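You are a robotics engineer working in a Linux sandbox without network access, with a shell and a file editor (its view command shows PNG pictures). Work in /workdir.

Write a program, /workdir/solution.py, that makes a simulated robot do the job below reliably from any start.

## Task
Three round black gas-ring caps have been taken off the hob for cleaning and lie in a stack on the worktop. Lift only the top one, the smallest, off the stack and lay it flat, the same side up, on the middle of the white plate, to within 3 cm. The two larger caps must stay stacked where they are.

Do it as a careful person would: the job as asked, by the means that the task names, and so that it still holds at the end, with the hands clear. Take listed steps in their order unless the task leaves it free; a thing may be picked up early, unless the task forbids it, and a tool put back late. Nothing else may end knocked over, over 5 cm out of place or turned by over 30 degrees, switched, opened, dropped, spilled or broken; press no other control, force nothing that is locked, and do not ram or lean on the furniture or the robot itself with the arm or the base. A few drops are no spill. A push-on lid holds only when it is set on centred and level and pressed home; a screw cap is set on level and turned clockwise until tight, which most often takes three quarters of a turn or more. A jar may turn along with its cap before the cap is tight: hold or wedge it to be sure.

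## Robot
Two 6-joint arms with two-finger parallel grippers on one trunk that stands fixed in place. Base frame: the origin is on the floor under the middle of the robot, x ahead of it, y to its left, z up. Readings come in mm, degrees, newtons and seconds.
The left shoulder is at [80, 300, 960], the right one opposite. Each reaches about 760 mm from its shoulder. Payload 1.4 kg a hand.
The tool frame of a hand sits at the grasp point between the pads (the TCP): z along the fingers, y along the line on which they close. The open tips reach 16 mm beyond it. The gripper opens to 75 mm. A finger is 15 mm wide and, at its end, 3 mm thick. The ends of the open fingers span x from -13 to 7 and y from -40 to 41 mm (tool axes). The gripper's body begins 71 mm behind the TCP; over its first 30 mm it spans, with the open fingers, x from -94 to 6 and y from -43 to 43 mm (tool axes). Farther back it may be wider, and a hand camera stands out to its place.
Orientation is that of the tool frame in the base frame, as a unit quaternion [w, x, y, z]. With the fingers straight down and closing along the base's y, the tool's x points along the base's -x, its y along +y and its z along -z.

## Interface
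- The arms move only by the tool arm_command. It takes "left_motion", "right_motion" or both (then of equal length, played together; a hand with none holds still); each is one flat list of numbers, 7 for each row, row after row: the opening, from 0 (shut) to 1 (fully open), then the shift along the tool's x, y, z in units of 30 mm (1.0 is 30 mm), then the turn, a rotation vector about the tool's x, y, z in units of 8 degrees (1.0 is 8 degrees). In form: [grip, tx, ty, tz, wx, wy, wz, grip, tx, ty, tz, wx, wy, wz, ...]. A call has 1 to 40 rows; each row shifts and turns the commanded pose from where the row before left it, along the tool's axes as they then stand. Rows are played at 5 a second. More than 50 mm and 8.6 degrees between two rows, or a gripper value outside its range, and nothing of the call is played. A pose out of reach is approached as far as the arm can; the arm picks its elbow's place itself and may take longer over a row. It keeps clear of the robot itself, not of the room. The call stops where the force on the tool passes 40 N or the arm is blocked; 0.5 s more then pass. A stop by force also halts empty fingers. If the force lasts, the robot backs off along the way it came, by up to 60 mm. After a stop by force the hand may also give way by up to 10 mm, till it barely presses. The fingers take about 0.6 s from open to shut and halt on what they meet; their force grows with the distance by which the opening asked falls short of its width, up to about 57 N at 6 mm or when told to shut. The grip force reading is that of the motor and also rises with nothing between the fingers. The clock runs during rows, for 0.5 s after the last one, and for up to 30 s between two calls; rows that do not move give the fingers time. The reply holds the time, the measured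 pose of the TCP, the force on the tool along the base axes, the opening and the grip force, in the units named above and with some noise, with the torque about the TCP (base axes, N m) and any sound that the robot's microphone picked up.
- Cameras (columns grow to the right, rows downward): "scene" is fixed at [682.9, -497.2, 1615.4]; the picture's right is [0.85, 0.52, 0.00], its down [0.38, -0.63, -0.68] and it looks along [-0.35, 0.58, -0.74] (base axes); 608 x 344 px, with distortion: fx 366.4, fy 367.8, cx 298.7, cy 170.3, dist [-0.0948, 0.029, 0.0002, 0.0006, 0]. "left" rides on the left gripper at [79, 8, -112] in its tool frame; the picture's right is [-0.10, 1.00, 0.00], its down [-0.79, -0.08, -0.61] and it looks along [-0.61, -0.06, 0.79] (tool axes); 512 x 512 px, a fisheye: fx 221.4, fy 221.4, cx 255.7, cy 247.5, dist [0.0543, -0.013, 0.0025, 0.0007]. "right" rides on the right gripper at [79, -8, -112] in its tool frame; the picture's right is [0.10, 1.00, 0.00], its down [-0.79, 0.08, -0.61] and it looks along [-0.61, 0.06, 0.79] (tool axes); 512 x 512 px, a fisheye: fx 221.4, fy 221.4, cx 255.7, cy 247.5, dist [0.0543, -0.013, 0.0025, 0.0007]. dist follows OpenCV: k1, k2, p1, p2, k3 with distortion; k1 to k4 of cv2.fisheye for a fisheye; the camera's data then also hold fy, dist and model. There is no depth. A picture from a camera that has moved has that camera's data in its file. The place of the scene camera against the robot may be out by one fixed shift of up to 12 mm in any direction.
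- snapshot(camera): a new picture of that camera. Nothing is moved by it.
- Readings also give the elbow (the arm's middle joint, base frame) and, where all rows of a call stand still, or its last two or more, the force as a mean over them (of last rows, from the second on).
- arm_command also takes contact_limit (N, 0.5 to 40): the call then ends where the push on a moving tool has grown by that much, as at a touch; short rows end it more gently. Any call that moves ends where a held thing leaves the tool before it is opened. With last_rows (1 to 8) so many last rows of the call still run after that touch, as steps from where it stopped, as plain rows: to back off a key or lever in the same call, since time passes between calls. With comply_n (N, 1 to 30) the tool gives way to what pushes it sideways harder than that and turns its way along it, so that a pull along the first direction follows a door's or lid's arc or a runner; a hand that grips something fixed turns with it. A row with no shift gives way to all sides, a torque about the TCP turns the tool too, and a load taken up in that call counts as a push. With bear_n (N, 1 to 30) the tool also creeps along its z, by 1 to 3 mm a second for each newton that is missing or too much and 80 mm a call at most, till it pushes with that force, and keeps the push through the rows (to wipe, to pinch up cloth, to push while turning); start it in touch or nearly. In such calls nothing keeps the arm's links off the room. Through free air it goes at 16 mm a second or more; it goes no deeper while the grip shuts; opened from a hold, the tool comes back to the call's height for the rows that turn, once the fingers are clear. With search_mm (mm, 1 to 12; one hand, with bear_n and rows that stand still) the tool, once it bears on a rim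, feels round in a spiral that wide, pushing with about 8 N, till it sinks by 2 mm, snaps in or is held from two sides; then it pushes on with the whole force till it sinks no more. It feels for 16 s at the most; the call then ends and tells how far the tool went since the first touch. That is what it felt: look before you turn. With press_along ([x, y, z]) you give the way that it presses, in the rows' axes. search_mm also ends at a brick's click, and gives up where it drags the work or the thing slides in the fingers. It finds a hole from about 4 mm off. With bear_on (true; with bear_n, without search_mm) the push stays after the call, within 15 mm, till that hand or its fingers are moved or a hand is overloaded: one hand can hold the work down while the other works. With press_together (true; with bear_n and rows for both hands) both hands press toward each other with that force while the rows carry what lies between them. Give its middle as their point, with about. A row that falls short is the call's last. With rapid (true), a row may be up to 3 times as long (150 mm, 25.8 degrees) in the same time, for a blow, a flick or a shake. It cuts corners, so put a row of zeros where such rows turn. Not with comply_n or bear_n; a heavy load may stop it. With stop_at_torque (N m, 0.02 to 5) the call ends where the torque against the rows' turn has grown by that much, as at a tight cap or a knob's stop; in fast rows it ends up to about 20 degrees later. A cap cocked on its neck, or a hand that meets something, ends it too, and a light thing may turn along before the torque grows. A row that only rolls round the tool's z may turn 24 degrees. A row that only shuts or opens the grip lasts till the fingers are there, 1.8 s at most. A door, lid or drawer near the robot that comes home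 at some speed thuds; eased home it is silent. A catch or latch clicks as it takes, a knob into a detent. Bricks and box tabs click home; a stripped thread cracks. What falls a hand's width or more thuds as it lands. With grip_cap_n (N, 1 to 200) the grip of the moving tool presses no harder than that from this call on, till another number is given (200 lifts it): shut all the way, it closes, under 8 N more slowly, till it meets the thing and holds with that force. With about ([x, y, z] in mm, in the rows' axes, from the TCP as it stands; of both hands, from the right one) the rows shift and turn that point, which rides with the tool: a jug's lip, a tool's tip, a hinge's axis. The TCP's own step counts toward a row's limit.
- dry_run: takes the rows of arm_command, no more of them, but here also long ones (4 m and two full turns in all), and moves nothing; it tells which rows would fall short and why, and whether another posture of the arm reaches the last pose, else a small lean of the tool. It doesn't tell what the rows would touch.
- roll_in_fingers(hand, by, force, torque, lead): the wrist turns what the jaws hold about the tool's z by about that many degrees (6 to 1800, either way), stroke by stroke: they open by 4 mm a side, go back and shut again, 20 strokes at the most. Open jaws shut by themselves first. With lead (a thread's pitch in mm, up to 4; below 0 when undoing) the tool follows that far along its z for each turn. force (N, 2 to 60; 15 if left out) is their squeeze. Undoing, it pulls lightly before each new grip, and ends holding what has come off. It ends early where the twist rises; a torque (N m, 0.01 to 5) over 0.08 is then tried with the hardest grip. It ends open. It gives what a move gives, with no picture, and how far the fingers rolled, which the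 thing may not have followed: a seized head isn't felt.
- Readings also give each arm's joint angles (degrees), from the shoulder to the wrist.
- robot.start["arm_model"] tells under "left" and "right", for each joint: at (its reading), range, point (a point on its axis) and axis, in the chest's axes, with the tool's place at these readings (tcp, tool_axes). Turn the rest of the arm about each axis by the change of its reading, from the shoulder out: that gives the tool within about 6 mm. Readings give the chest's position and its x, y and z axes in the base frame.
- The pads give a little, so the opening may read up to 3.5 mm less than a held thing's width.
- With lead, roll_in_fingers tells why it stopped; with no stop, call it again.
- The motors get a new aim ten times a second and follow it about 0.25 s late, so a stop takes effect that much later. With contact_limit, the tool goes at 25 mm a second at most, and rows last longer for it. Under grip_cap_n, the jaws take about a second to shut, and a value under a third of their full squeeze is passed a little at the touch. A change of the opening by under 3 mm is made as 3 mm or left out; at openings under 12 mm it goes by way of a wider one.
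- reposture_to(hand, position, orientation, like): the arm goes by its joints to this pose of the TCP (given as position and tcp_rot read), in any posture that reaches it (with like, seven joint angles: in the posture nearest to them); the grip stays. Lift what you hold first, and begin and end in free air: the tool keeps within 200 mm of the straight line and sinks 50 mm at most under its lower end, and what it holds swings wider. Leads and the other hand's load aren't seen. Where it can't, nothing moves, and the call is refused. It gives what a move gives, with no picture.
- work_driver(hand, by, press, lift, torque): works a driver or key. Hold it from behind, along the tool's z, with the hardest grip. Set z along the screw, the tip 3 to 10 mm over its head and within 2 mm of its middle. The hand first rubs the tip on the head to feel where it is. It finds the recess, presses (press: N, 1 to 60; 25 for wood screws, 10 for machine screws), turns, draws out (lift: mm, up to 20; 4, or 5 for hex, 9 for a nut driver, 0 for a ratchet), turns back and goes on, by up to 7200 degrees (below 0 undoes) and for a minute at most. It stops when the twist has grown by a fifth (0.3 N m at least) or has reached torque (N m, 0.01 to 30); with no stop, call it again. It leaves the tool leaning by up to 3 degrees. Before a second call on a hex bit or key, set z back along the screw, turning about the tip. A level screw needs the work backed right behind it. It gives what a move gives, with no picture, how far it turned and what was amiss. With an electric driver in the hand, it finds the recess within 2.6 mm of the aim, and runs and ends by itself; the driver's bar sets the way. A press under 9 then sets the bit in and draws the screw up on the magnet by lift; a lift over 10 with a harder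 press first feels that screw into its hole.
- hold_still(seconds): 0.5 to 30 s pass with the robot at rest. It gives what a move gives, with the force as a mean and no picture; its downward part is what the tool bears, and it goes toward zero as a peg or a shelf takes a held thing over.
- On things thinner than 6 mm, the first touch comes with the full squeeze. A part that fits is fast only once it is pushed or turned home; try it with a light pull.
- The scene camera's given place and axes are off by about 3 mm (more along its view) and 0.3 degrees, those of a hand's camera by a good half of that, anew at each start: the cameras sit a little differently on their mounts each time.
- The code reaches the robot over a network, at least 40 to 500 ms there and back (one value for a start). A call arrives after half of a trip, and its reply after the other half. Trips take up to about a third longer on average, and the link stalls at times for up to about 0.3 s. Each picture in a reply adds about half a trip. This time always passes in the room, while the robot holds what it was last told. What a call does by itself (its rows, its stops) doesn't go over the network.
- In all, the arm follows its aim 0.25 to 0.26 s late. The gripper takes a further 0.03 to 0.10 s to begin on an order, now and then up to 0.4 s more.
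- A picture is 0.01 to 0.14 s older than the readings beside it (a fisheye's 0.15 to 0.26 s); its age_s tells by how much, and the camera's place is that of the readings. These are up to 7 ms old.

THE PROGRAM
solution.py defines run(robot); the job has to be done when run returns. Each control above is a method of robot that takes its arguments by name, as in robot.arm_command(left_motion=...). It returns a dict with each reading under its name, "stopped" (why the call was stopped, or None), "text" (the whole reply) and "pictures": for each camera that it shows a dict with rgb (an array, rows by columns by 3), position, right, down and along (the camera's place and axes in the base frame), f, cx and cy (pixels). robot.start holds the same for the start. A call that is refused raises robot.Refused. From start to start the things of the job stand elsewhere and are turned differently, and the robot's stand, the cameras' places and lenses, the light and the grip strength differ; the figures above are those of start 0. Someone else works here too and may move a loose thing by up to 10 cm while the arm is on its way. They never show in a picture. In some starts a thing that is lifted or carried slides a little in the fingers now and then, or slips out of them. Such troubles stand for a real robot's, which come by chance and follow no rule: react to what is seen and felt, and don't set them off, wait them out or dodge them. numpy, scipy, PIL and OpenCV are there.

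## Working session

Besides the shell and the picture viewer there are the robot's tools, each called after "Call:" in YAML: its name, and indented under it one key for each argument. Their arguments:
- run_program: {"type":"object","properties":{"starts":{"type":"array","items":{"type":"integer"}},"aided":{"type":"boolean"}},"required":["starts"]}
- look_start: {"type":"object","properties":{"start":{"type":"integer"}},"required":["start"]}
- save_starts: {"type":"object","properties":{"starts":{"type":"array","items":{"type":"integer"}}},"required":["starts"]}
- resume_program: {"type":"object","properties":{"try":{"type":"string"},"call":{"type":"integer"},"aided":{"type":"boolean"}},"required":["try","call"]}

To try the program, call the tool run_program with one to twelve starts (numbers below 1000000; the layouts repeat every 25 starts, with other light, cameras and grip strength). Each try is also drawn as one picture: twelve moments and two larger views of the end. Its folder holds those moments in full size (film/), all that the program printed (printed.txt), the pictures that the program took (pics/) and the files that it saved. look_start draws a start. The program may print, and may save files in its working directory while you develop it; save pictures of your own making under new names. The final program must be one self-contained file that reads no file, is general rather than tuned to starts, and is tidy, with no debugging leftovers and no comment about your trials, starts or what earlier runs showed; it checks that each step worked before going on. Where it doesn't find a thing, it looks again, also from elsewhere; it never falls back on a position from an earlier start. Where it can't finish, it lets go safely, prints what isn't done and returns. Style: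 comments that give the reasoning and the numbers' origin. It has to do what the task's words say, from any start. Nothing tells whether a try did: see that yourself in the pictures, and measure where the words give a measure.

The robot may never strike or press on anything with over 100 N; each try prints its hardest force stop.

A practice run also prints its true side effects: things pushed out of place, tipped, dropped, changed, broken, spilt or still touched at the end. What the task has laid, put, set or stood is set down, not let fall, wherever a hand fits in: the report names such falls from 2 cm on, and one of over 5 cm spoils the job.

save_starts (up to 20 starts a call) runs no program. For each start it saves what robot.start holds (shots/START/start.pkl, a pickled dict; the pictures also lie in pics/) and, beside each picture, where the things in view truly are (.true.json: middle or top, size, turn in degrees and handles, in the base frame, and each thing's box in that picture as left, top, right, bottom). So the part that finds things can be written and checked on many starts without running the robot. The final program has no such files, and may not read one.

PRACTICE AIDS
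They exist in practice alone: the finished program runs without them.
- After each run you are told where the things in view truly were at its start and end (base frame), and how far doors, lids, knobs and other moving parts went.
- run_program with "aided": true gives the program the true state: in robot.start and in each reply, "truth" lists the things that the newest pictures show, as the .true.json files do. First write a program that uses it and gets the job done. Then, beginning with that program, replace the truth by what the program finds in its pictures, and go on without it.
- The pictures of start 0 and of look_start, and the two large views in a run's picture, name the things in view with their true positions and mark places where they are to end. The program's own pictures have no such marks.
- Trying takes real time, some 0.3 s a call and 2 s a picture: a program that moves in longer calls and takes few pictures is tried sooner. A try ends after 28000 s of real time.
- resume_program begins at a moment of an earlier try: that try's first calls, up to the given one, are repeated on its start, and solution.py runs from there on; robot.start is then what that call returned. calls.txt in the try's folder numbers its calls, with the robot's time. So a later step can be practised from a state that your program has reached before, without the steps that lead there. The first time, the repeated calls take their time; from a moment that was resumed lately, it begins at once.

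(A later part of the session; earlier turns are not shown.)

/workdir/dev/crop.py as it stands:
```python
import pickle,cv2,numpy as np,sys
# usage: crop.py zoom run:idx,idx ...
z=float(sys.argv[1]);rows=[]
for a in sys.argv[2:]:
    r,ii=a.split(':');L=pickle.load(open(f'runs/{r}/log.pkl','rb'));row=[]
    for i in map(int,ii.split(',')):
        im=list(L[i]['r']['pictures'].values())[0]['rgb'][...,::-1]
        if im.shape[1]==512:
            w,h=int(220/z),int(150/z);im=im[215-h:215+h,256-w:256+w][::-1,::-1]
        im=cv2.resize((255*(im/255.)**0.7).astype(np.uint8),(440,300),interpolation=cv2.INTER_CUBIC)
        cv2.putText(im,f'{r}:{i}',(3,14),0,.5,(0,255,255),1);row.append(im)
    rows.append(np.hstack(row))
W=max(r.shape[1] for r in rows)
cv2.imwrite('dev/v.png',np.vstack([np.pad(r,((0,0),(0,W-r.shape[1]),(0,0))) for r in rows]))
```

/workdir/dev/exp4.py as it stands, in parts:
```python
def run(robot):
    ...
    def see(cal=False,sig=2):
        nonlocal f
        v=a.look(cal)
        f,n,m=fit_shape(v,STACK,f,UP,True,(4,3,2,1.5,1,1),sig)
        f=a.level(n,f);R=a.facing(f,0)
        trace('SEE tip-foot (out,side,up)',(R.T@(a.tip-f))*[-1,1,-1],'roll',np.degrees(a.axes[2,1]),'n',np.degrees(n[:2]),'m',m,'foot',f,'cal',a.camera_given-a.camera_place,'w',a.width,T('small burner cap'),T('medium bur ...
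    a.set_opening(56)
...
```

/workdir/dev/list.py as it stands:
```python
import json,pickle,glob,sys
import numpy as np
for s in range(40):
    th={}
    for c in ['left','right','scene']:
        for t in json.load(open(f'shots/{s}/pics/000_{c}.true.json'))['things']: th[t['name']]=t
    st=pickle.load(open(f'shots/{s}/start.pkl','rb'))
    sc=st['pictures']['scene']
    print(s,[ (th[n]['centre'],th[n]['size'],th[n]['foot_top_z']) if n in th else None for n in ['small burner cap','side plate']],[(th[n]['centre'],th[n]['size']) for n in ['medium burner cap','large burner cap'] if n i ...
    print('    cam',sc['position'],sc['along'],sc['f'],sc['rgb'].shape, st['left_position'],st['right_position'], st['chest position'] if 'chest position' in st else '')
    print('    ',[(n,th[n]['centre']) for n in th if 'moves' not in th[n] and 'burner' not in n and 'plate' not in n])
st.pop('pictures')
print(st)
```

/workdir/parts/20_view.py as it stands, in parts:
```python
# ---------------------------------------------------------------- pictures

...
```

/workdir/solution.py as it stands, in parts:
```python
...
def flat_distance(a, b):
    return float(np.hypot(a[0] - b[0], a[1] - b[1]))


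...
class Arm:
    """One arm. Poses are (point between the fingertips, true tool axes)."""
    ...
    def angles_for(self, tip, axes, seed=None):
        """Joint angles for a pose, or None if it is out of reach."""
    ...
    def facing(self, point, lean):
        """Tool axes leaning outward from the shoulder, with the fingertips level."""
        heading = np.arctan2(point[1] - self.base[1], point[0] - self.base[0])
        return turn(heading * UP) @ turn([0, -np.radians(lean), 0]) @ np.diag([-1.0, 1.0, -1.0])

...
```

View /workdir/start0/pics/000_scene.png

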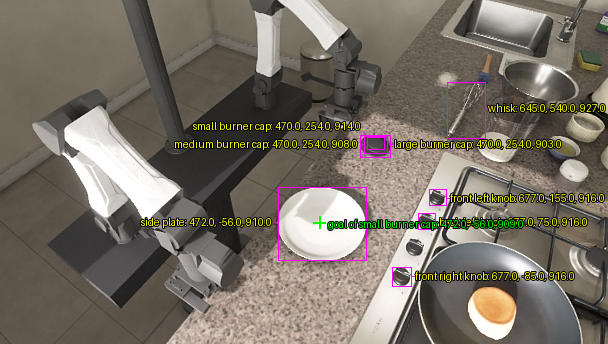

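```bash
cd /workdir && cat > dev/mont.py <<'E'
import cv2,numpy as np,sys
ss=sys.argv[1:]
ims=[]
for s in ss:
    im=cv2.imread(f'shots/{s}/pics/000_scene.png'); im=cv2.resize(im,(608,344)); cv2.putText(im,s,(5,20),0,.7,(0,255,255),2); ims.append(im)
while len(ims)%3: ims.append(ims[0]*0)
cv2.imwrite('dev/v.png',np.vstack([np.hstack(ims[i:i+3]) for i in range(0,len(ims),3)]))
E
python dev/mont.py 4 9 29 19 7 22 23 3 5; rm -f dev/m*.png; python dev/list.py | cut -c1-220 | head -30
```

```text
0 [([470.0, 254.0, 914.0], [47.0, 47.0, 6.0], [911.0, 916.0]), ([472.0, -56.0, 910.0], [200.0, 197.0, 20.0], [900.0, 920.0])] [([470.0, 254.0, 908.0], [63.0, 63.0, 6.0]), ([470.0, 254.0, 903.0], [85.0, 85.0, 6.0])]
    cam [ 682.9 -497.2 1615.4] [-0.3538  0.5782 -0.7352] 366.4 (344, 608, 3) [302.9, 299.2, 889.1] [305.6, -300.4, 884.5] [0.1, -0.0, 960.1]
     [('whisk', [645.0, 540.0, 927.0])]
1 [([470.0, -125.0, 914.0], [47.0, 47.0, 6.0], [911.0, 916.0]), ([480.0, -420.0, 910.0], [200.0, 197.0, 20.0], [900.0, 920.0])] [([470.0, -125.0, 908.0], [63.0, 63.0, 6.0]), ([470.0, -125.0, 903.0], [85.0, 85.0, 6.0])]
    cam [ 639.8 -866.3 1506.6] [-0.2591  0.7192 -0.6447] 349.3 (344, 608, 3) [306.3, 298.4, 885.0] [306.2, -298.0, 884.6] [-0.1, -0.1, 959.9]
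     [('whisk', [645.0, 490.0, 927.0])]
2 [([474.0, 50.0, 914.0], [47.0, 47.0, 6.0], [911.0, 916.0]), ([503.0, -173.0, 910.0], [200.0, 197.0, 20.0], [900.0, 920.0])] [([474.0, 50.0, 908.0], [63.0, 63.0, 6.0]), ([474.0, 50.0, 903.0], [85.0, 85.0, 6.0])]
    cam [ 709.2 -631.4 1516.5] [-0.3874  0.6299 -0.6732] 353.2 (344, 608, 3) [306.9, 300.5, 884.9] [306.3, -300.3, 884.2] [-0.1, -0.1, 959.9]
     [('whisk', [695.0, 490.0, 927.0])]
3 [([520.0, 248.0, 914.0], [47.0, 47.0, 6.0], [911.0, 916.0]), ([589.0, -83.0, 910.0], [200.0, 197.0, 20.0], [900.0, 920.0])] [([520.0, 248.0, 908.0], [63.0, 63.0, 6.0]), ([520.0, 248.0, 903.0], [85.0, 85.0, 6.0])]
    cam [ 864.1 -405.3 1657.5] [-0.4445  0.4709 -0.762 ] 360.9 (344, 608, 3) [306.7, 300.2, 885.2] [306.5, -300.2, 884.4] [-0.2, -0.1, 960.0]
     []
4 [([470.0, -57.0, 914.0], [47.0, 47.0, 6.0], [911.0, 916.0]), ([469.0, -387.0, 910.0], [200.0, 197.0, 20.0], [900.0, 920.0])] [([470.0, -57.0, 908.0], [63.0, 63.0, 6.0]), ([470.0, -57.0, 903.0], [85.0, 85.0, 6.0])]
    cam [ 526.   629.5 1551.1] [-0.1652 -0.8412 -0.5149] 432.7 (344, 608, 3) [306.7, 298.0, 885.8] [306.3, -299.7, 884.4] [-0.0, -0.1, 960.0]
     [('whisk', [645.0, 540.0, 927.0])]
5 [([520.0, 158.0, 914.0], [47.0, 47.0, 6.0], [911.0, 916.0]), ([574.0, -203.0, 910.0], [200.0, 197.0, 20.0], [900.0, 920.0])] [([520.0, 158.0, 908.0], [63.0, 63.0, 6.0]), ([520.0, 158.0, 903.0], [85.0, 85.0, 6.0])]
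    cam [ 127.1  392.4 1694.5] [ 0.4057 -0.5316 -0.7435] 432.7 (344, 608, 3) [305.5, 297.9, 885.3] [307.9, -300.1, 884.4] [0.1, 0.0, 960.1]
     [('whisk', [695.0, 440.0, 927.0])]
6 [([520.0, 272.0, 914.0], [47.0, 47.0, 6.0], [911.0, 916.0]), ([573.0, -87.0, 910.0], [200.0, 197.0, 20.0], [900.0, 920.0])] [([520.0, 272.0, 908.0], [63.0, 63.0, 6.0]), ([520.0, 272.0, 903.0], [85.0, 85.0, 6.0])]
    cam [ 710.3 -621.8 1545.6] [-0.3517  0.6811 -0.6422] 366.8 (344, 608, 3) [307.0, 300.0, 885.2] [303.4, -300.5, 884.5] [-0.0, 0.1, 959.9]
     [('whisk', [695.0, 540.0, 927.0])]
7 [([520.0, 34.0, 914.0], [47.0, 47.0, 6.0], [911.0, 916.0]), ([502.0, -184.0, 910.0], [200.0, 197.0, 20.0], [900.0, 920.0])] [([520.0, 34.0, 908.0], [63.0, 63.0, 6.0]), ([520.0, 34.0, 903.0], [85.0, 85.0, 6.0])]
    cam [  89.4  503.  1569.9] [ 0.3336 -0.6163 -0.7134] 326.2 (344, 608, 3) [307.1, 298.2, 885.2] [306.4, -299.8, 884.3] [-0.1, 0.2, 959.8]
     []
8 [([570.0, 177.0, 914.0], [47.0, 47.0, 6.0], [911.0, 916.0]), ([585.0, -17.0, 910.0], [200.0, 197.0, 20.0], [900.0, 920.0])] [([570.0, 177.0, 908.0], [63.0, 63.0, 6.0]), ([570.0, 177.0, 903.0], [85.0, 85.0, 6.0])]
    cam [  82.2 -536.9 1974.9] [ 0.335   0.4441 -0.831 ] 432.7 (344, 608, 3) [396.8, 300.5, 886.2] [394.0, -302.4, 884.1] [-0.0, 0.0, 959.9]
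     [('whisk', [745.0, 540.0, 927.0])]
9 [([470.0, -84.0, 914.0], [47.0, 47.0, 6.0], [911.0, 916.0]), ([462.0, -386.0, 910.0], [200.0, 197.0, 20.0], [900.0, 920.0])] [([470.0, -84.0, 908.0], [63.0, 63.0, 6.0]), ([470.0, -84.0, 903.0], [85.0, 85.0, 6.0])]
    cam [ 440.1  466.7 1746.7] [-0.0716 -0.7047 -0.7059] 432.7 (344, 608, 3) [305.3, 298.1, 887.9] [310.9, -300.0, 887.7] [-0.0, -0.1, 960.0]
     [('whisk', [645.0, 490.0, 927.0])]
```

View /workdir/dev/v.png

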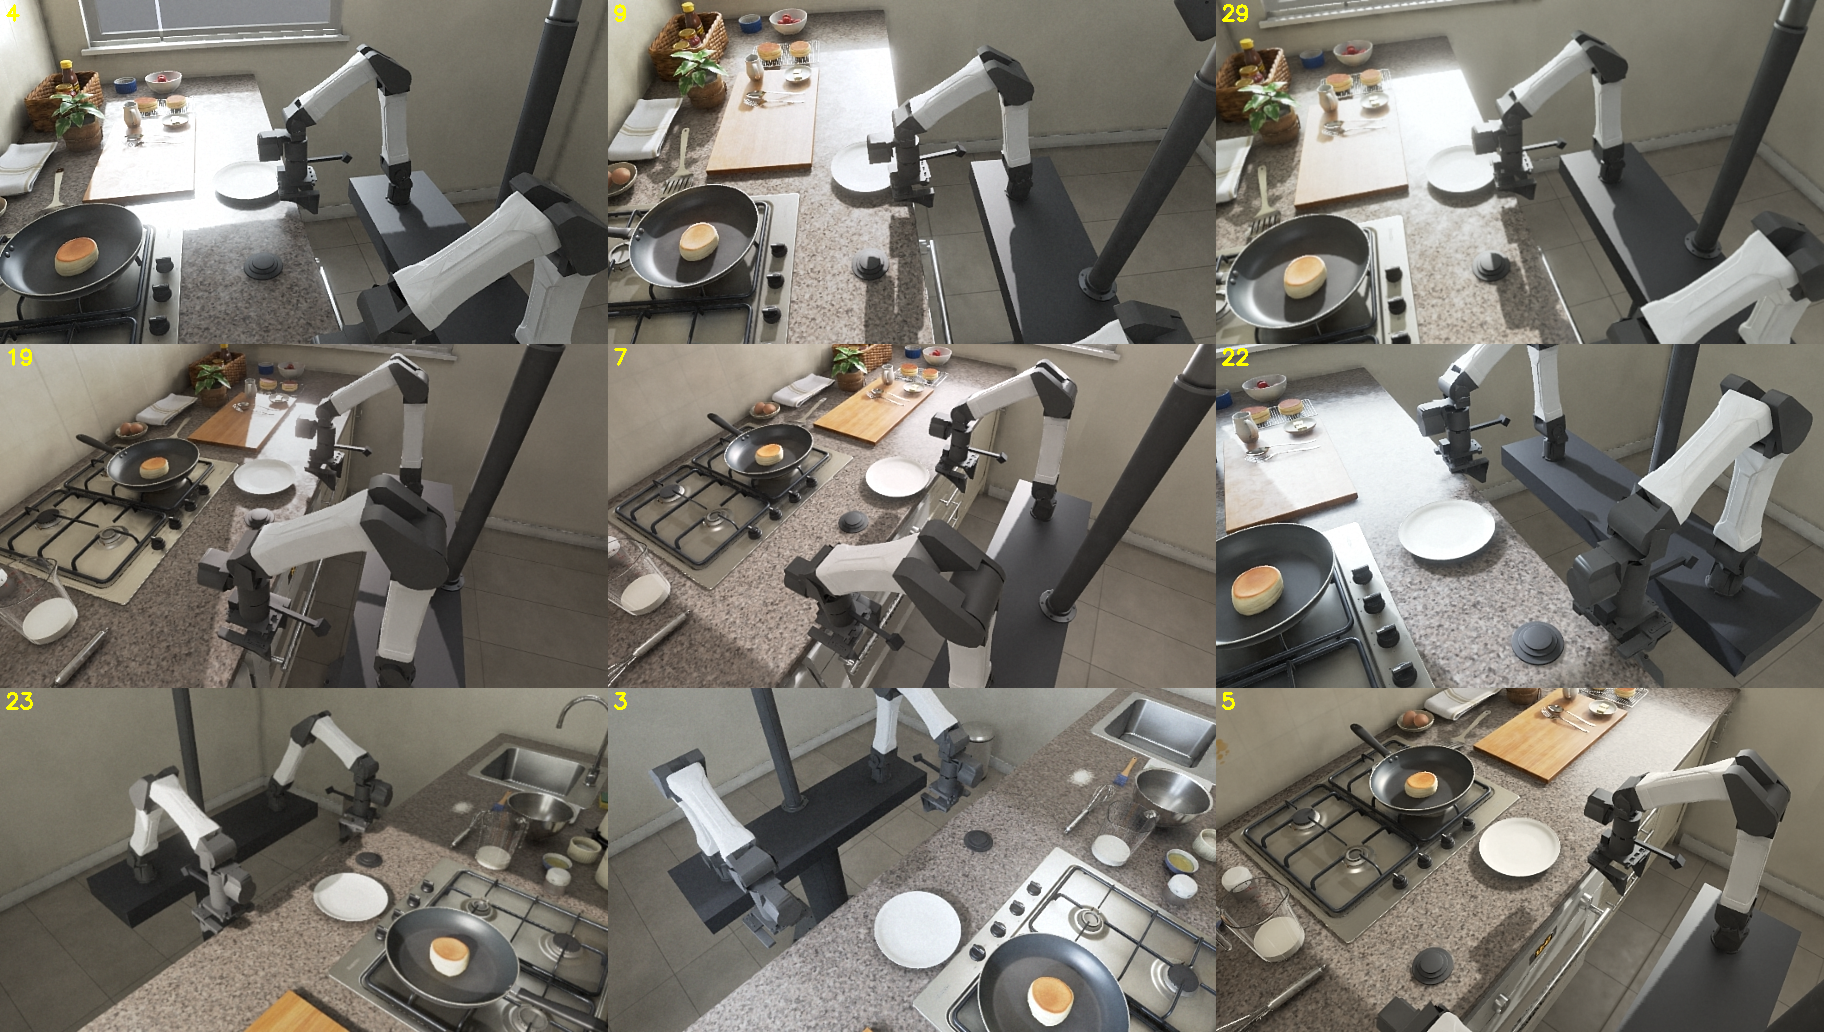

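```bash
cd /workdir && cat > dev/full.py <<'E'
import pickle,cv2,numpy as np,sys
# usage: full.py run:idx,idx ...   (whole pictures, 3 per row)
ims=[]
for a in sys.argv[1:]:
    r,ii=a.split(':');L=pickle.load(open(f'runs/{r}/log.pkl','rb'))
    for i in map(int,ii.split(',')):
        im=list(L[i]['r']['pictures'].values())[0]['rgb'][...,::-1]
        if im.shape[1]==512: im=im[::-1,::-1].copy()
        else: im=np.pad(cv2.resize(im,(512,int(512*im.shape[0]/im.shape[1]))),((0,512),(0,0),(0,0)))[:512].copy()
        cv2.putText(im,f'{r}:{i}',(3,14),0,.5,(0,255,255),1);ims.append(im)
while len(ims)%3 and len(ims)>3: ims.append(ims[0]*0)
cv2.imwrite('dev/v.png',np.vstack([np.hstack(ims[i:i+3]) for i in range(0,len(ims),3)]))
E
python dev/full.py 005_start4:3,10,40 005_start3:3,10 005_start0:3
```

```text
(no output)
```

View /workdir/dev/v.png

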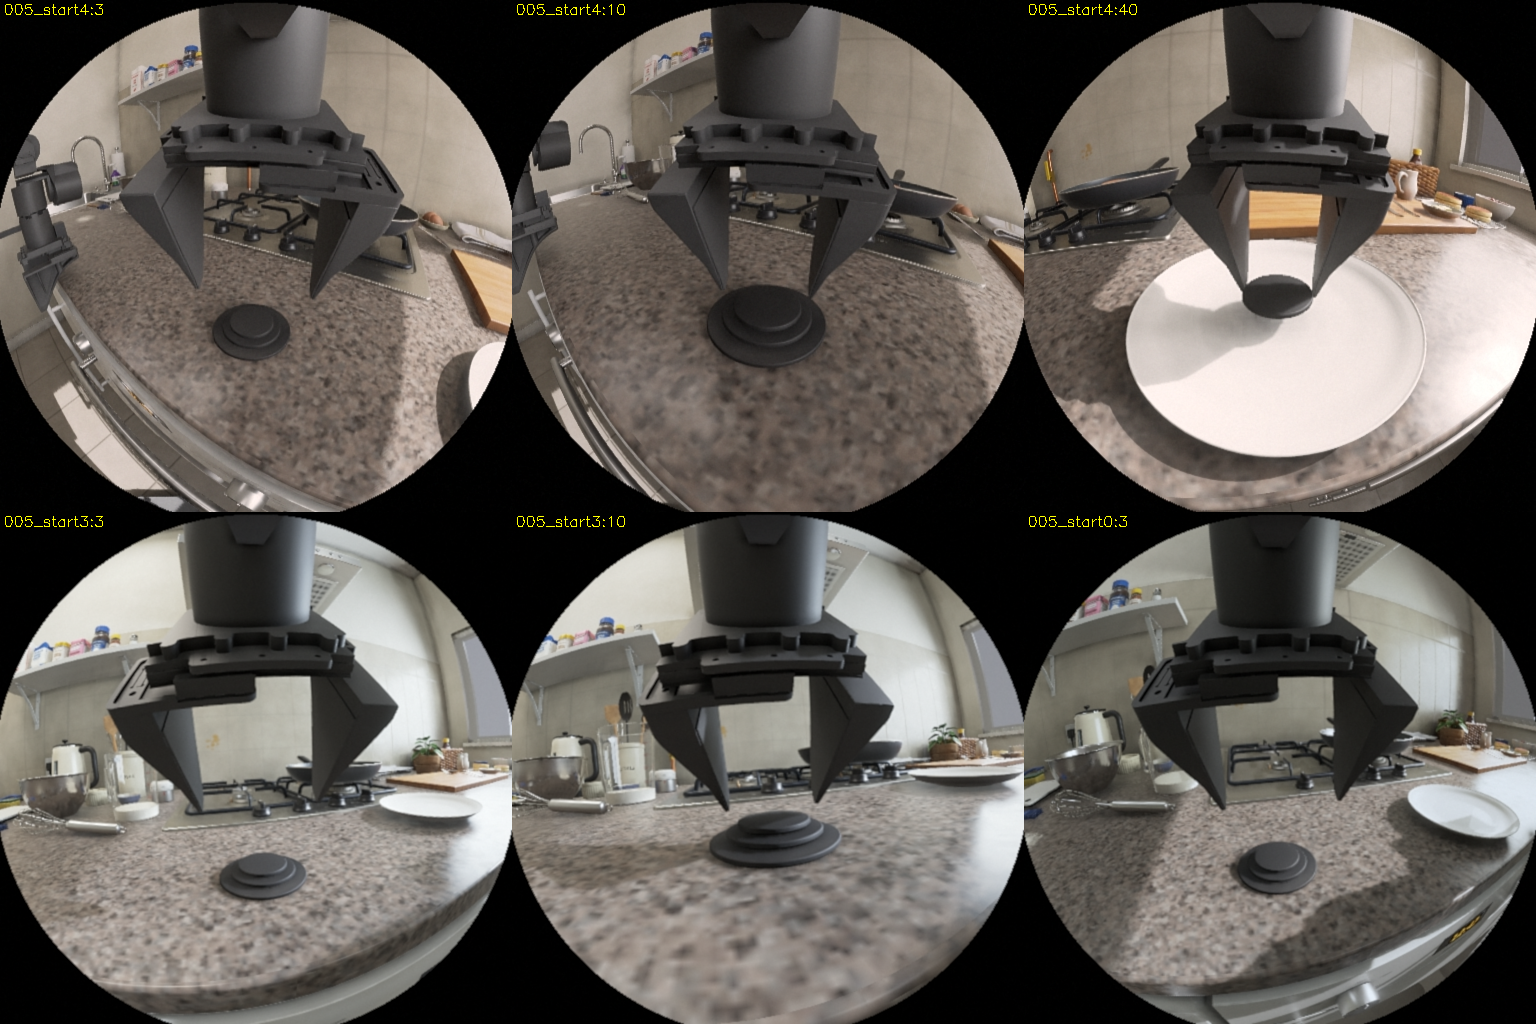

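```bash
cd /workdir && cat > dev/reach.py <<'E'
import sys; sys.path.insert(0,'.')
import pickle,json
from solution import *
class Fake:
    def __init__(s,st): s.start=st
st=pickle.load(open('shots/0/start.pkl','rb'))
arms=[Arm(Fake(st),s) for s in ('left','right')]
print(arms[0].limits.T, arms[0].pivots, arms[0].shafts.round(2), [k for k in st])
for s in range(25):
    T={}
    for k in (s,s+25):
      for c in ('left','right','scene'):
        for t in json.load(open(f'shots/{k}/pics/000_{c}.true.json'))['things']: T[t['name']]=np.array(t['centre'])
    c,p=T['large burner cap'],T['side plate']
    o=f'{s:2d} {c[:2]} {p[:2]} D={flat_distance(c,p):.0f}'
    for a in arms:
        o+=f' | {a.side[0]} {flat_distance(c,a.base):.0f} {flat_distance(p,a.base):.0f}'
        far=max((c,p),key=lambda q:flat_distance(q,a.base)).copy();far[2]=950
        for lean in (25,35,45):
            q=a.angles_for(far,a.facing(far,lean)); o+=' --' if q is None else f' {q[2]:.0f}'
    print(o)
E
python dev/reach.py
```

```text
[[-148.  -88.    2.  -88.    2. -118.]
 [ 173.  118.  175.   88.  178.  118.]] [[  60.1  300.   919.2]
 [  80.1  300.   960.1]
 [ 115.4  300.  1221.7]
 [ 349.9  300.2 1128.9]
 [ 388.5  300.3 1054.4]
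 [ 348.6  300.  1019.6]] [[ 0.    0.   -1.  ]
 [-0.    1.    0.  ]
 [-0.    1.    0.  ]
 [-0.    1.    0.  ]
 [ 1.    0.   -0.01]
 [ 0.01  0.01  1.  ]] ['stopped', 'text', 'time_s', 'left_position', 'left_tcp_rot', 'left_contact_force', 'left_moment', 'left_gripper_width', 'left_grip_force', 'left_joint angles', 'left_elbow', 'right_position', 'right_tcp_rot', 'right_contact_force', 'right_moment', 'right_gripper_width', 'right_grip_force', 'right_joint angles', 'right_elbow', 'chest position', 'chest axes', 'pictures', 'arm_model']
 0 [470. 254.] [472. -56.] D=310 | l 412 544 -- 59 80 | r 689 479 -- -- --
 1 [ 470. -125.] [ 480. -420.] D=295 | l 590 833 -- -- -- | r 446 437 78 95 109
 2 [474.  50.] [ 503. -173.] D=225 | l 484 648 -- -- -- | r 542 461 -- 60 81
 3 [520. 248.] [589. -83.] D=338 | l 463 653 -- -- -- | r 715 572 -- -- --
 4 [470. -57.] [ 469. -387.] D=330 | l 544 799 -- -- -- | r 477 418 66 85 101
 5 [520. 158.] [ 574. -203.] D=365 | l 481 719 -- -- -- | r 649 523 -- -- --
 6 [520. 272.] [573. -87.] D=363 | l 461 643 -- -- -- | r 734 555 -- -- --
 7 [520.  34.] [ 502. -184.] D=219 | l 531 655 -- -- -- | r 568 457 -- 44 71
 8 [570. 177.] [585. -17.] D=195 | l 525 613 -- -- 49 | r 698 596 -- -- --
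 9 [470. -84.] [ 462. -386.] D=302 | l 562 795 -- -- -- | r 463 411 72 90 105
10 [520.  68.] [ 511. -134.] D=202 | l 515 626 -- -- 39 | r 589 480 -- -- 62
11 [570. 283.] [545. -50.] D=334 | l 510 598 -- -- 58 | r 775 546 -- -- --
12 [520.  88.] [508. -77.] D=165 | l 506 585 -- 26 64 | r 602 500 -- -- 56
13 [520. 237.] [562. -33.] D=273 | l 464 602 -- -- 55 | r 707 569 -- -- --
14 [470. -56.] [ 459. -358.] D=302 | l 543 769 -- -- -- | r 477 403 66 85 101
15 [520.   9.] [ 519. -176.] D=185 | l 544 661 -- -- -- | r 554 475 -- 54 77
16 [520. 139.] [ 556. -116.] D=258 | l 487 647 -- -- -- | r 636 529 -- -- 26
17 [470. 203.] [458. -50.] D=253 | l 421 530 33 66 85 | r 649 470 -- -- --
18 [559. 100.] [ 514. -212.] D=315 | l 537 684 -- -- -- | r 639 462 -- -- --
19 [470. -26.] [ 523. -206.] D=188 | l 524 686 -- -- -- | r 493 472 59 80 97
20 [520. 182.] [552. -99.] D=283 | l 475 633 -- -- 30 | r 666 531 -- -- --
21 [520.  73.] [ 520. -129.] D=202 | l 513 629 -- -- 35 | r 592 491 -- -- 61
22 [470. 249.] [485. -78.] D=327 | l 413 569 -- 44 71 | r 685 479 -- -- --
23 [570. 173.] [637. -23.] D=207 | l 525 661 -- -- -- | r 696 640 -- -- --
24 [520. 204.] [561.  -3.] D=211 | l 470 585 -- 26 64 | r 682 582 -- -- --
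```

```bash
cd /workdir && python - <<'E'
import pickle
for r in ('006_start4','005_start0','005_start3'):
    L=pickle.load(open(f'runs/{r}/log.pkl','rb'))
    o=[]
    for i,l in enumerate(L):
        if l['name']=='snapshot':
            T={t['name']:t for t in l['r']['truth']}
            if 'small burner cap' in T and 'large burner cap' in T:
                s,g=T['small burner cap'],T['large burner cap']
                o.append(f"{i}:{[int(a-b) for a,b in zip(s['centre'],g['centre'])]}t{s['tilt']}".replace(' ',''))
    print(r,*o)
E
python dev/crop.py 2.2 006_start4:6,10,66,77 005_start0:6,10,34,36 005_start3:6,10,34,36
```

```text
006_start4 3:[0,0,11]t0 6:[0,0,11]t0 8:[0,0,11]t0 10:[0,0,11]t0 12:[0,0,11]t0 14:[0,0,11]t0 16:[0,0,11]t0 18:[0,0,11]t0 23:[37,-63,38]t0 25:[48,-84,41]t0 27:[36,-64,34]t1 29:[50,-84,37]t0 31:[37,-63,37]t0 37:[-1,-2,11]t0 39:[-1,-2,11]t0 41:[-1,-2,11]t0 43:[-1,-2,11]t0 45:[-1,-2,11]t0 50:[-6,-1,11]t0 52:[-6,-1,11]t0 54:[-6,-1,11]t0 56:[-6,-1,11]t0 58:[-6,-1,11]t0 64:[9,-21,11]t0 66:[9,-21,11]t0 68:[10,-21,12]t21 70:[10,-21,12]t21 72:[10,-21,12]t21 77:[24,-49,3]t9 79:[24,-49,3]t9 81:[24,-49,3]t9 83:[24,-49,3]t9 85:[24,-49,3]t9 91:[24,-49,3]t9
005_start0 3:[0,0,11]t0 6:[0,0,11]t0 8:[0,0,11]t0 10:[0,0,11]t0 12:[0,0,11]t0 14:[0,0,11]t0 16:[0,0,11]t0 18:[0,0,11]t0 20:[0,0,11]t0 22:[1,0,11]t0 24:[1,0,11]t0 26:[3,0,11]t0 28:[3,0,11]t0 30:[3,0,11]t0 32:[3,0,11]t0 34:[-4,1,14]t2 36:[-2,1,40]t2 38:[-6,-314,31]t3 40:[-1,-307,20]t3 42:[-15,-321,6]t0 44:[-15,-321,6]t0 46:[-13,-322,6]t0 48:[-13,-323,6]t0 50:[-12,-323,6]t0 52:[-12,-323,6]t0 55:[-26,-341,6]t0
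005_start3 3:[0,0,11]t0 6:[0,0,11]t0 8:[0,0,11]t0 10:[0,0,11]t0 12:[0,0,11]t0 14:[0,0,11]t0 16:[0,0,11]t0 18:[0,0,11]t0 20:[0,0,11]t0 22:[0,0,11]t0 24:[0,0,11]t0 26:[0,0,11]t0 28:[0,0,11]t0 30:[0,0,11]t0 32:[1,-1,11]t0 34:[-4,-1,14]t1 36:[-3,-1,41]t1 38:[31,-152,0]t0 40:[31,-152,0]t0 42:[31,-152,0]t0 44:[31,-152,0]t0 46:[31,-152,0]t0 48:[31,-152,0]t0 50:[31,-152,0]t0 52:[31,-152,0]t0 55:[31,-152,0]t0
```

View /workdir/dev/v.png

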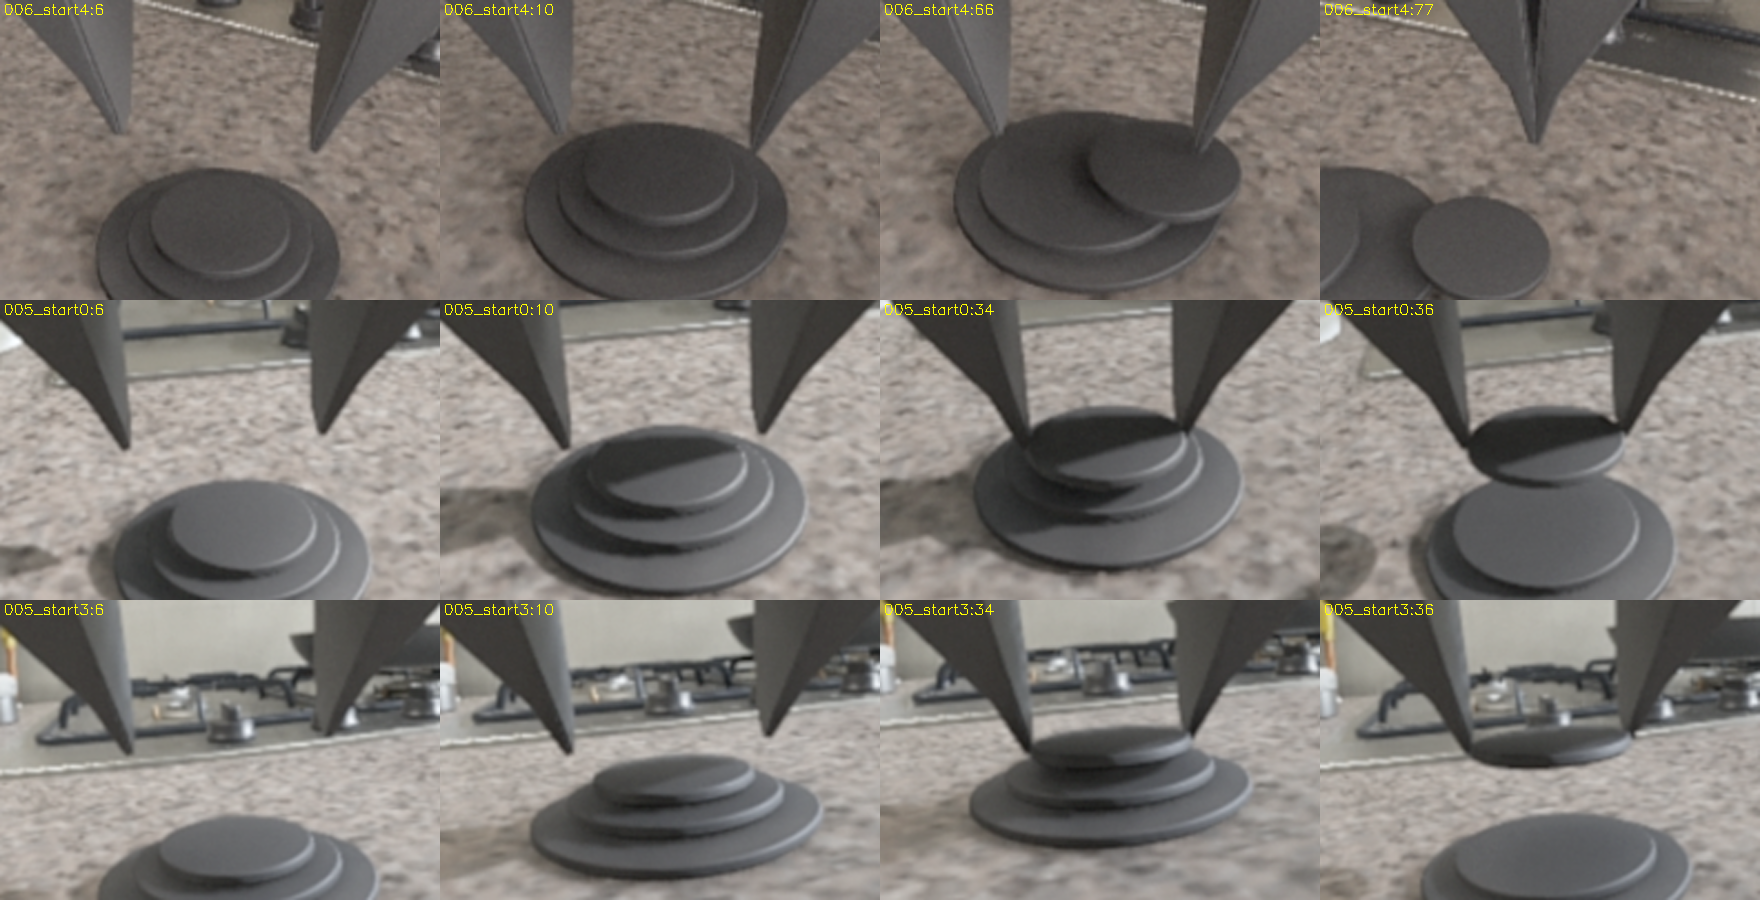

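```bash
cd /workdir && for r in 005_start0 005_start3 005_start4; do grep -E "SEE|PLATE|move" runs/$r/trace.txt | sed -E 's/ dq.*short/ short/; s/ lead.*//; s/ roll.*foot/ foot/; s/ cal .*//; s/tip-foot \(out,side,up\)//; s/ w [0-9].*//' | paste - - | sed -n '4,13p' | cut -c1-190; done; grep -E "PLATE|plate|move" runs/005_start4/trace.txt | tail -17 | sed -E 's/ dq.*//; s/ w [0-9.]*//' | cut -c1-170
```

```text
[9] move [472.77 254.93 911.2 ] err [ 0.71 -0.14 -0.28] short [ 0.11 -0.19  0.2  -0.03  0.23 -0.14]	[10] SEE  [ 1.08  0.03 19.38] foot [472.4  254.87 891.54]
[11] move [472.4  254.87 907.54] err [ 0.05 -0.07  0.28] short [-0.04  0.08 -0.06  0.08 -0.05  0.1 ]	[12] SEE  [-0.01 -0.4  16.19] foot [472.5  255.2  891.63]
[13] move [472.5  255.2  904.63] err [0.21 0.39 0.18] short [ 0.06 -0.01  0.05 -0.02 -0.03 -0.13]	[14] SEE  [ 0.11 -0.55 13.32] foot [472.67 256.15 891.49]
[15] move [472.67 256.15 903.49] err [ 0.05 -0.03  0.82] short [-0.02  0.07  0.08 -0.1  -0.07 -0.08]	[16] SEE  [ 0.17 -0.   12.73] foot [472.54 256.15 891.57]
[17] move [472.54 256.15 902.57] err [ 1.14 -0.36  1.74] short [ 0.03  0.13  0.14  0.06  0.11 -0.08]	[18] SEE  [ 1.19  0.06 12.86] foot [472.5  255.85 891.46]
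[19] move [472.5  255.85 901.46] err [ 0.76 -0.13  2.36] short [-0.02  0.17  0.26 -0.18 -0.04 -0.01]	[20] SEE  [ 0.86  0.06 12.51] foot [472.4  255.76 891.31]
[21] move [472.4  255.76 900.31] err [ 1.59 -0.04  3.41] short [ 0.02  0.16  0.48 -0.27 -0.04 -0.11]	[22] SEE  [ 1.27  0.11 12.36] foot [472.71 255.75 891.36]
[23] move [472.71 255.75 899.36] err [ 1.94 -0.43  4.17] short [-0.04  0.32  0.37 -0.08 -0.06 -0.15]	[24] SEE  [ 2.2   0.1  12.18] foot [472.46 255.45 891.34]
[25] move [472.46 255.45 897.34] err [ 4.18 -0.07  5.7 ] short [0.08 0.44 0.41 0.34 0.05 0.03]	[26] SEE  [ 4.36  0.17 11.72] foot [472.28 255.67 891.33]
[27] move [472.28 255.67 902.33] err [4.25 0.15 1.01] short [ 0.07 -0.22  0.32  0.61 -0.03  0.06]	[28] SEE  [ 4.17  0.17 11.93] foot [472.36 256.09 891.41]
[9] move [522.81 246.39 927.84] err [ 1.45 -0.55  1.46] short [-0.06 -0.03  0.14  0.23 -0.03  0.03]	[10] SEE  [ 1.52  0.16 21.48] foot [522.72 245.86 907.83]
[11] move [522.72 245.86 923.83] err [-1.14 -1.76  0.04] short [-0.21  0.3  -0.52  0.46  0.09  0.11]	[12] SEE  [-0.58 -0.7  16.23] foot [522.24 244.73 907.64]
[13] move [522.24 244.73 920.64] err [-0.12 -0.68  0.79] short [-0.13  0.05  0.18 -0.28 -0.17 -0.24]	[14] SEE  [-0.03 -0.52 13.85] foot [522.22 244.56 907.58]
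[15] move [522.22 244.56 919.58] err [ 1.79 -0.59  1.61] short [ 0.06 -0.07  0.22  0.22  0.27 -0.03]	[16] SEE  [ 1.8  -0.86 13.49] foot [522.33 245.04 907.69]
[17] move [522.33 245.04 918.69] err [ 0.52 -0.03  0.85] short [ 0.07  0.01  0.13 -0.05  0.19  0.09]	[18] SEE  [ 0.5  -0.91 12.27] foot [522.46 245.97 907.27]
[19] move [522.46 245.97 917.27] err [1.8  0.2  2.74] short [ 0.03  0.11  0.18  0.22 -0.04  0.03]	[20] SEE  [ 1.74 -0.17 12.26] foot [522.55 246.54 907.74]
[21] move [522.55 246.54 916.74] err [ 1.94 -0.16  2.98] short [-0.01  0.13  0.14  0.33 -0.08 -0.06]	[22] SEE  [ 2.2   0.06 12.2 ] foot [522.29 246.57 907.52]
[23] move [522.29 246.57 915.52] err [ 3.42 -2.11  4.08] short [-0.3   0.12  0.01  1.02 -0.26 -0.1 ]	[24] SEE  [ 3.91  0.1  12.1 ] foot [521.82 244.83 907.5 ]
[25] move [521.82 244.83 913.5 ] err [ 5.15 -0.25  6.2 ] short [ 0.09  0.28 -0.12  1.62  0.07 -0.09]	[26] SEE  [ 5.25 -0.05 12.12] foot [521.76 245.26 907.58]
[27] move [521.76 245.26 918.58] err [ 1.46 -0.31  1.1 ] short [-0.03 -0.02 -0.01  0.45 -0.06 -0.12]	[28] SEE  [ 1.05 -0.22 12.21] foot [522.2  245.28 907.47]
[9] move [473.69 -53.12 923.73] err [-0.54  0.41  1.58] short [ 0.03  0.24 -0.05 -0.04  0.29  0.07]	[10] SEE  [-0.14  1.13 22.24] foot [473.86 -53.61 903.07]
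[11] move [473.86 -53.61 919.07] err [ 0.08  0.63 -1.07] short [-0.06 -0.13 -0.04  0.15 -0.04 -0.09]	[12] SEE  [ 0.38  0.45 14.67] foot [473.85 -53.56 903.33]
[13] move [473.85 -53.56 916.33] err [-1.17 -0.17 -0.54] short [-0.1  -0.01 -0.04 -0.21 -0.15 -0.12]	[14] SEE  [-1.    0.22 12.24] foot [473.65 -53.41 903.56]
[15] move [473.65 -53.41 915.56] err [0.52 0.34 0.35] short [-0.04  0.03 -0.02  0.16 -0.12 -0.06]	[16] SEE  [ 0.69  0.32 12.48] foot [473.74 -53.69 903.42]
[17] move [473.74 -53.69 914.42] err [0.19 0.65 1.28] short [-0.04  0.02  0.23 -0.13  0.02 -0.06]	[18] SEE  [ 0.36  0.12 12.1 ] foot [473.68 -53.33 903.6 ]
[19] move [473.68 -53.33 913.6 ] err [0.35 0.09 1.4 ] short [ 0.02  0.08  0.16 -0.11  0.02 -0.03]	[20] SEE  [ 0.51  0.05 11.8 ] foot [473.62 -53.55 903.2 ]
[21] move [473.62 -53.55 912.2 ] err [0.04 1.31 2.81] short [-0.13  0.16  0.32 -0.21 -0.02 -0.05]	[22] SEE  [ 0.65  0.   11.72] foot [473.1  -52.58 903.28]
[23] move [473.1  -52.58 911.28] err [0.69 0.45 3.43] short [-0.01  0.26  0.27 -0.15 -0.06 -0.17]	[24] SEE  [ 0.8  -0.02 11.71] foot [473.1  -52.52 902.99]
[25] move [473.1  -52.52 908.99] err [1.03 0.3  5.52] short [ 0.01  0.45  0.4  -0.28 -0.07 -0.01]	[26] SEE  [ 0.99 -0.12 11.61] foot [473.22 -52.63 902.9 ]
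[27] move [473.22 -52.63 913.9 ] err [0.12 0.25 1.  ] short [-0.05  0.17 -0.1   0.12 -0.07  0.03]	[28] SEE  [ 0.31 -0.14 11.83] foot [473.   -52.43 903.08]
[37] move [ 469.   -387.    948.38] err [ 1.46  0.02 -4.8 ]
[38] plate [ 469.42 -391.38  905.36] [-0.    0.01  1.  ] 0.92
[39] move [ 469.42 -391.38  930.36] err [-1.45  1.32 -5.38]
[40] PLATE [-1.33  0.05 20.22] [ 469.3  -390.11  904.75] [-0.16  0.98] 0.90 {'centre': [466.0, -387.0, 925.0], 'tilt': 1, 'foot_top_z': [922.0, 928.0]}
[41] move [ 469.3  -390.11  918.75] err [-0.91  0.33 -2.96]
[42] PLATE [-1.06 -0.99 10.85] [ 469.45 -388.79  904.94] [-0.3  1.1] 0.89 {'centre': [466.0, -388.0, 916.0], 'tilt': 1, 'foot_top_z': [913.0, 919.0]}
[43] move [ 469.45 -388.79  914.94] err [-0.12  1.11 -2.36]
[44] PLATE [-0.48  1.42  8.04] [ 469.81 -389.1   904.54] [-0.16  1.05] 0.87 {'centre': [467.0, -385.0, 913.0], 'tilt': 1, 'foot_top_z': [909.0, 916.0]}
[45] move [ 469.81 -389.1   912.54] err [-0.44  0.43 -0.15]
[46] PLATE [-0.14  0.96  9.17] [ 469.51 -389.63  903.21] [0.03 0.11] 0.86 {'centre': [467.0, -385.0, 912.0], 'tilt': 1, 'foot_top_z': [909.0, 915.0]}
[47] move [ 469.51 -389.63  909.21] err [ 0.69  0.28 -0.01]
[48] PLATE [0.7  0.15 6.39] [ 469.51 -389.51  902.81] [0.16 0.07] 0.86 {'centre': [468.0, -386.0, 909.0], 'tilt': 0, 'foot_top_z': [906.0, 912.0]}
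[49] move [ 469.51 -389.51  906.81] err [1.12 0.11 2.19]
[50] PLATE [1.13 0.02 6.36] [ 469.5  -389.42  902.64] [0.19 0.15] 0.87 {'centre': [468.0, -386.0, 909.0], 'tilt': 0, 'foot_top_z': [906.0, 912.0]}
[51] move [ 469.5  -389.42  904.64] err [ 1.23 -0.38  4.26]
[52] PLATE [ 1.45 -0.12  6.34] [ 469.28 -389.68  902.56] [0.26 0.13] 0.86 {'centre': [469.0, -387.0, 909.0], 'tilt': 0, 'foot_top_z': [906.0, 912.0]}
[54] move [ 469.28 -389.68  952.56] err [ 1.55  0.31 -0.16]
```

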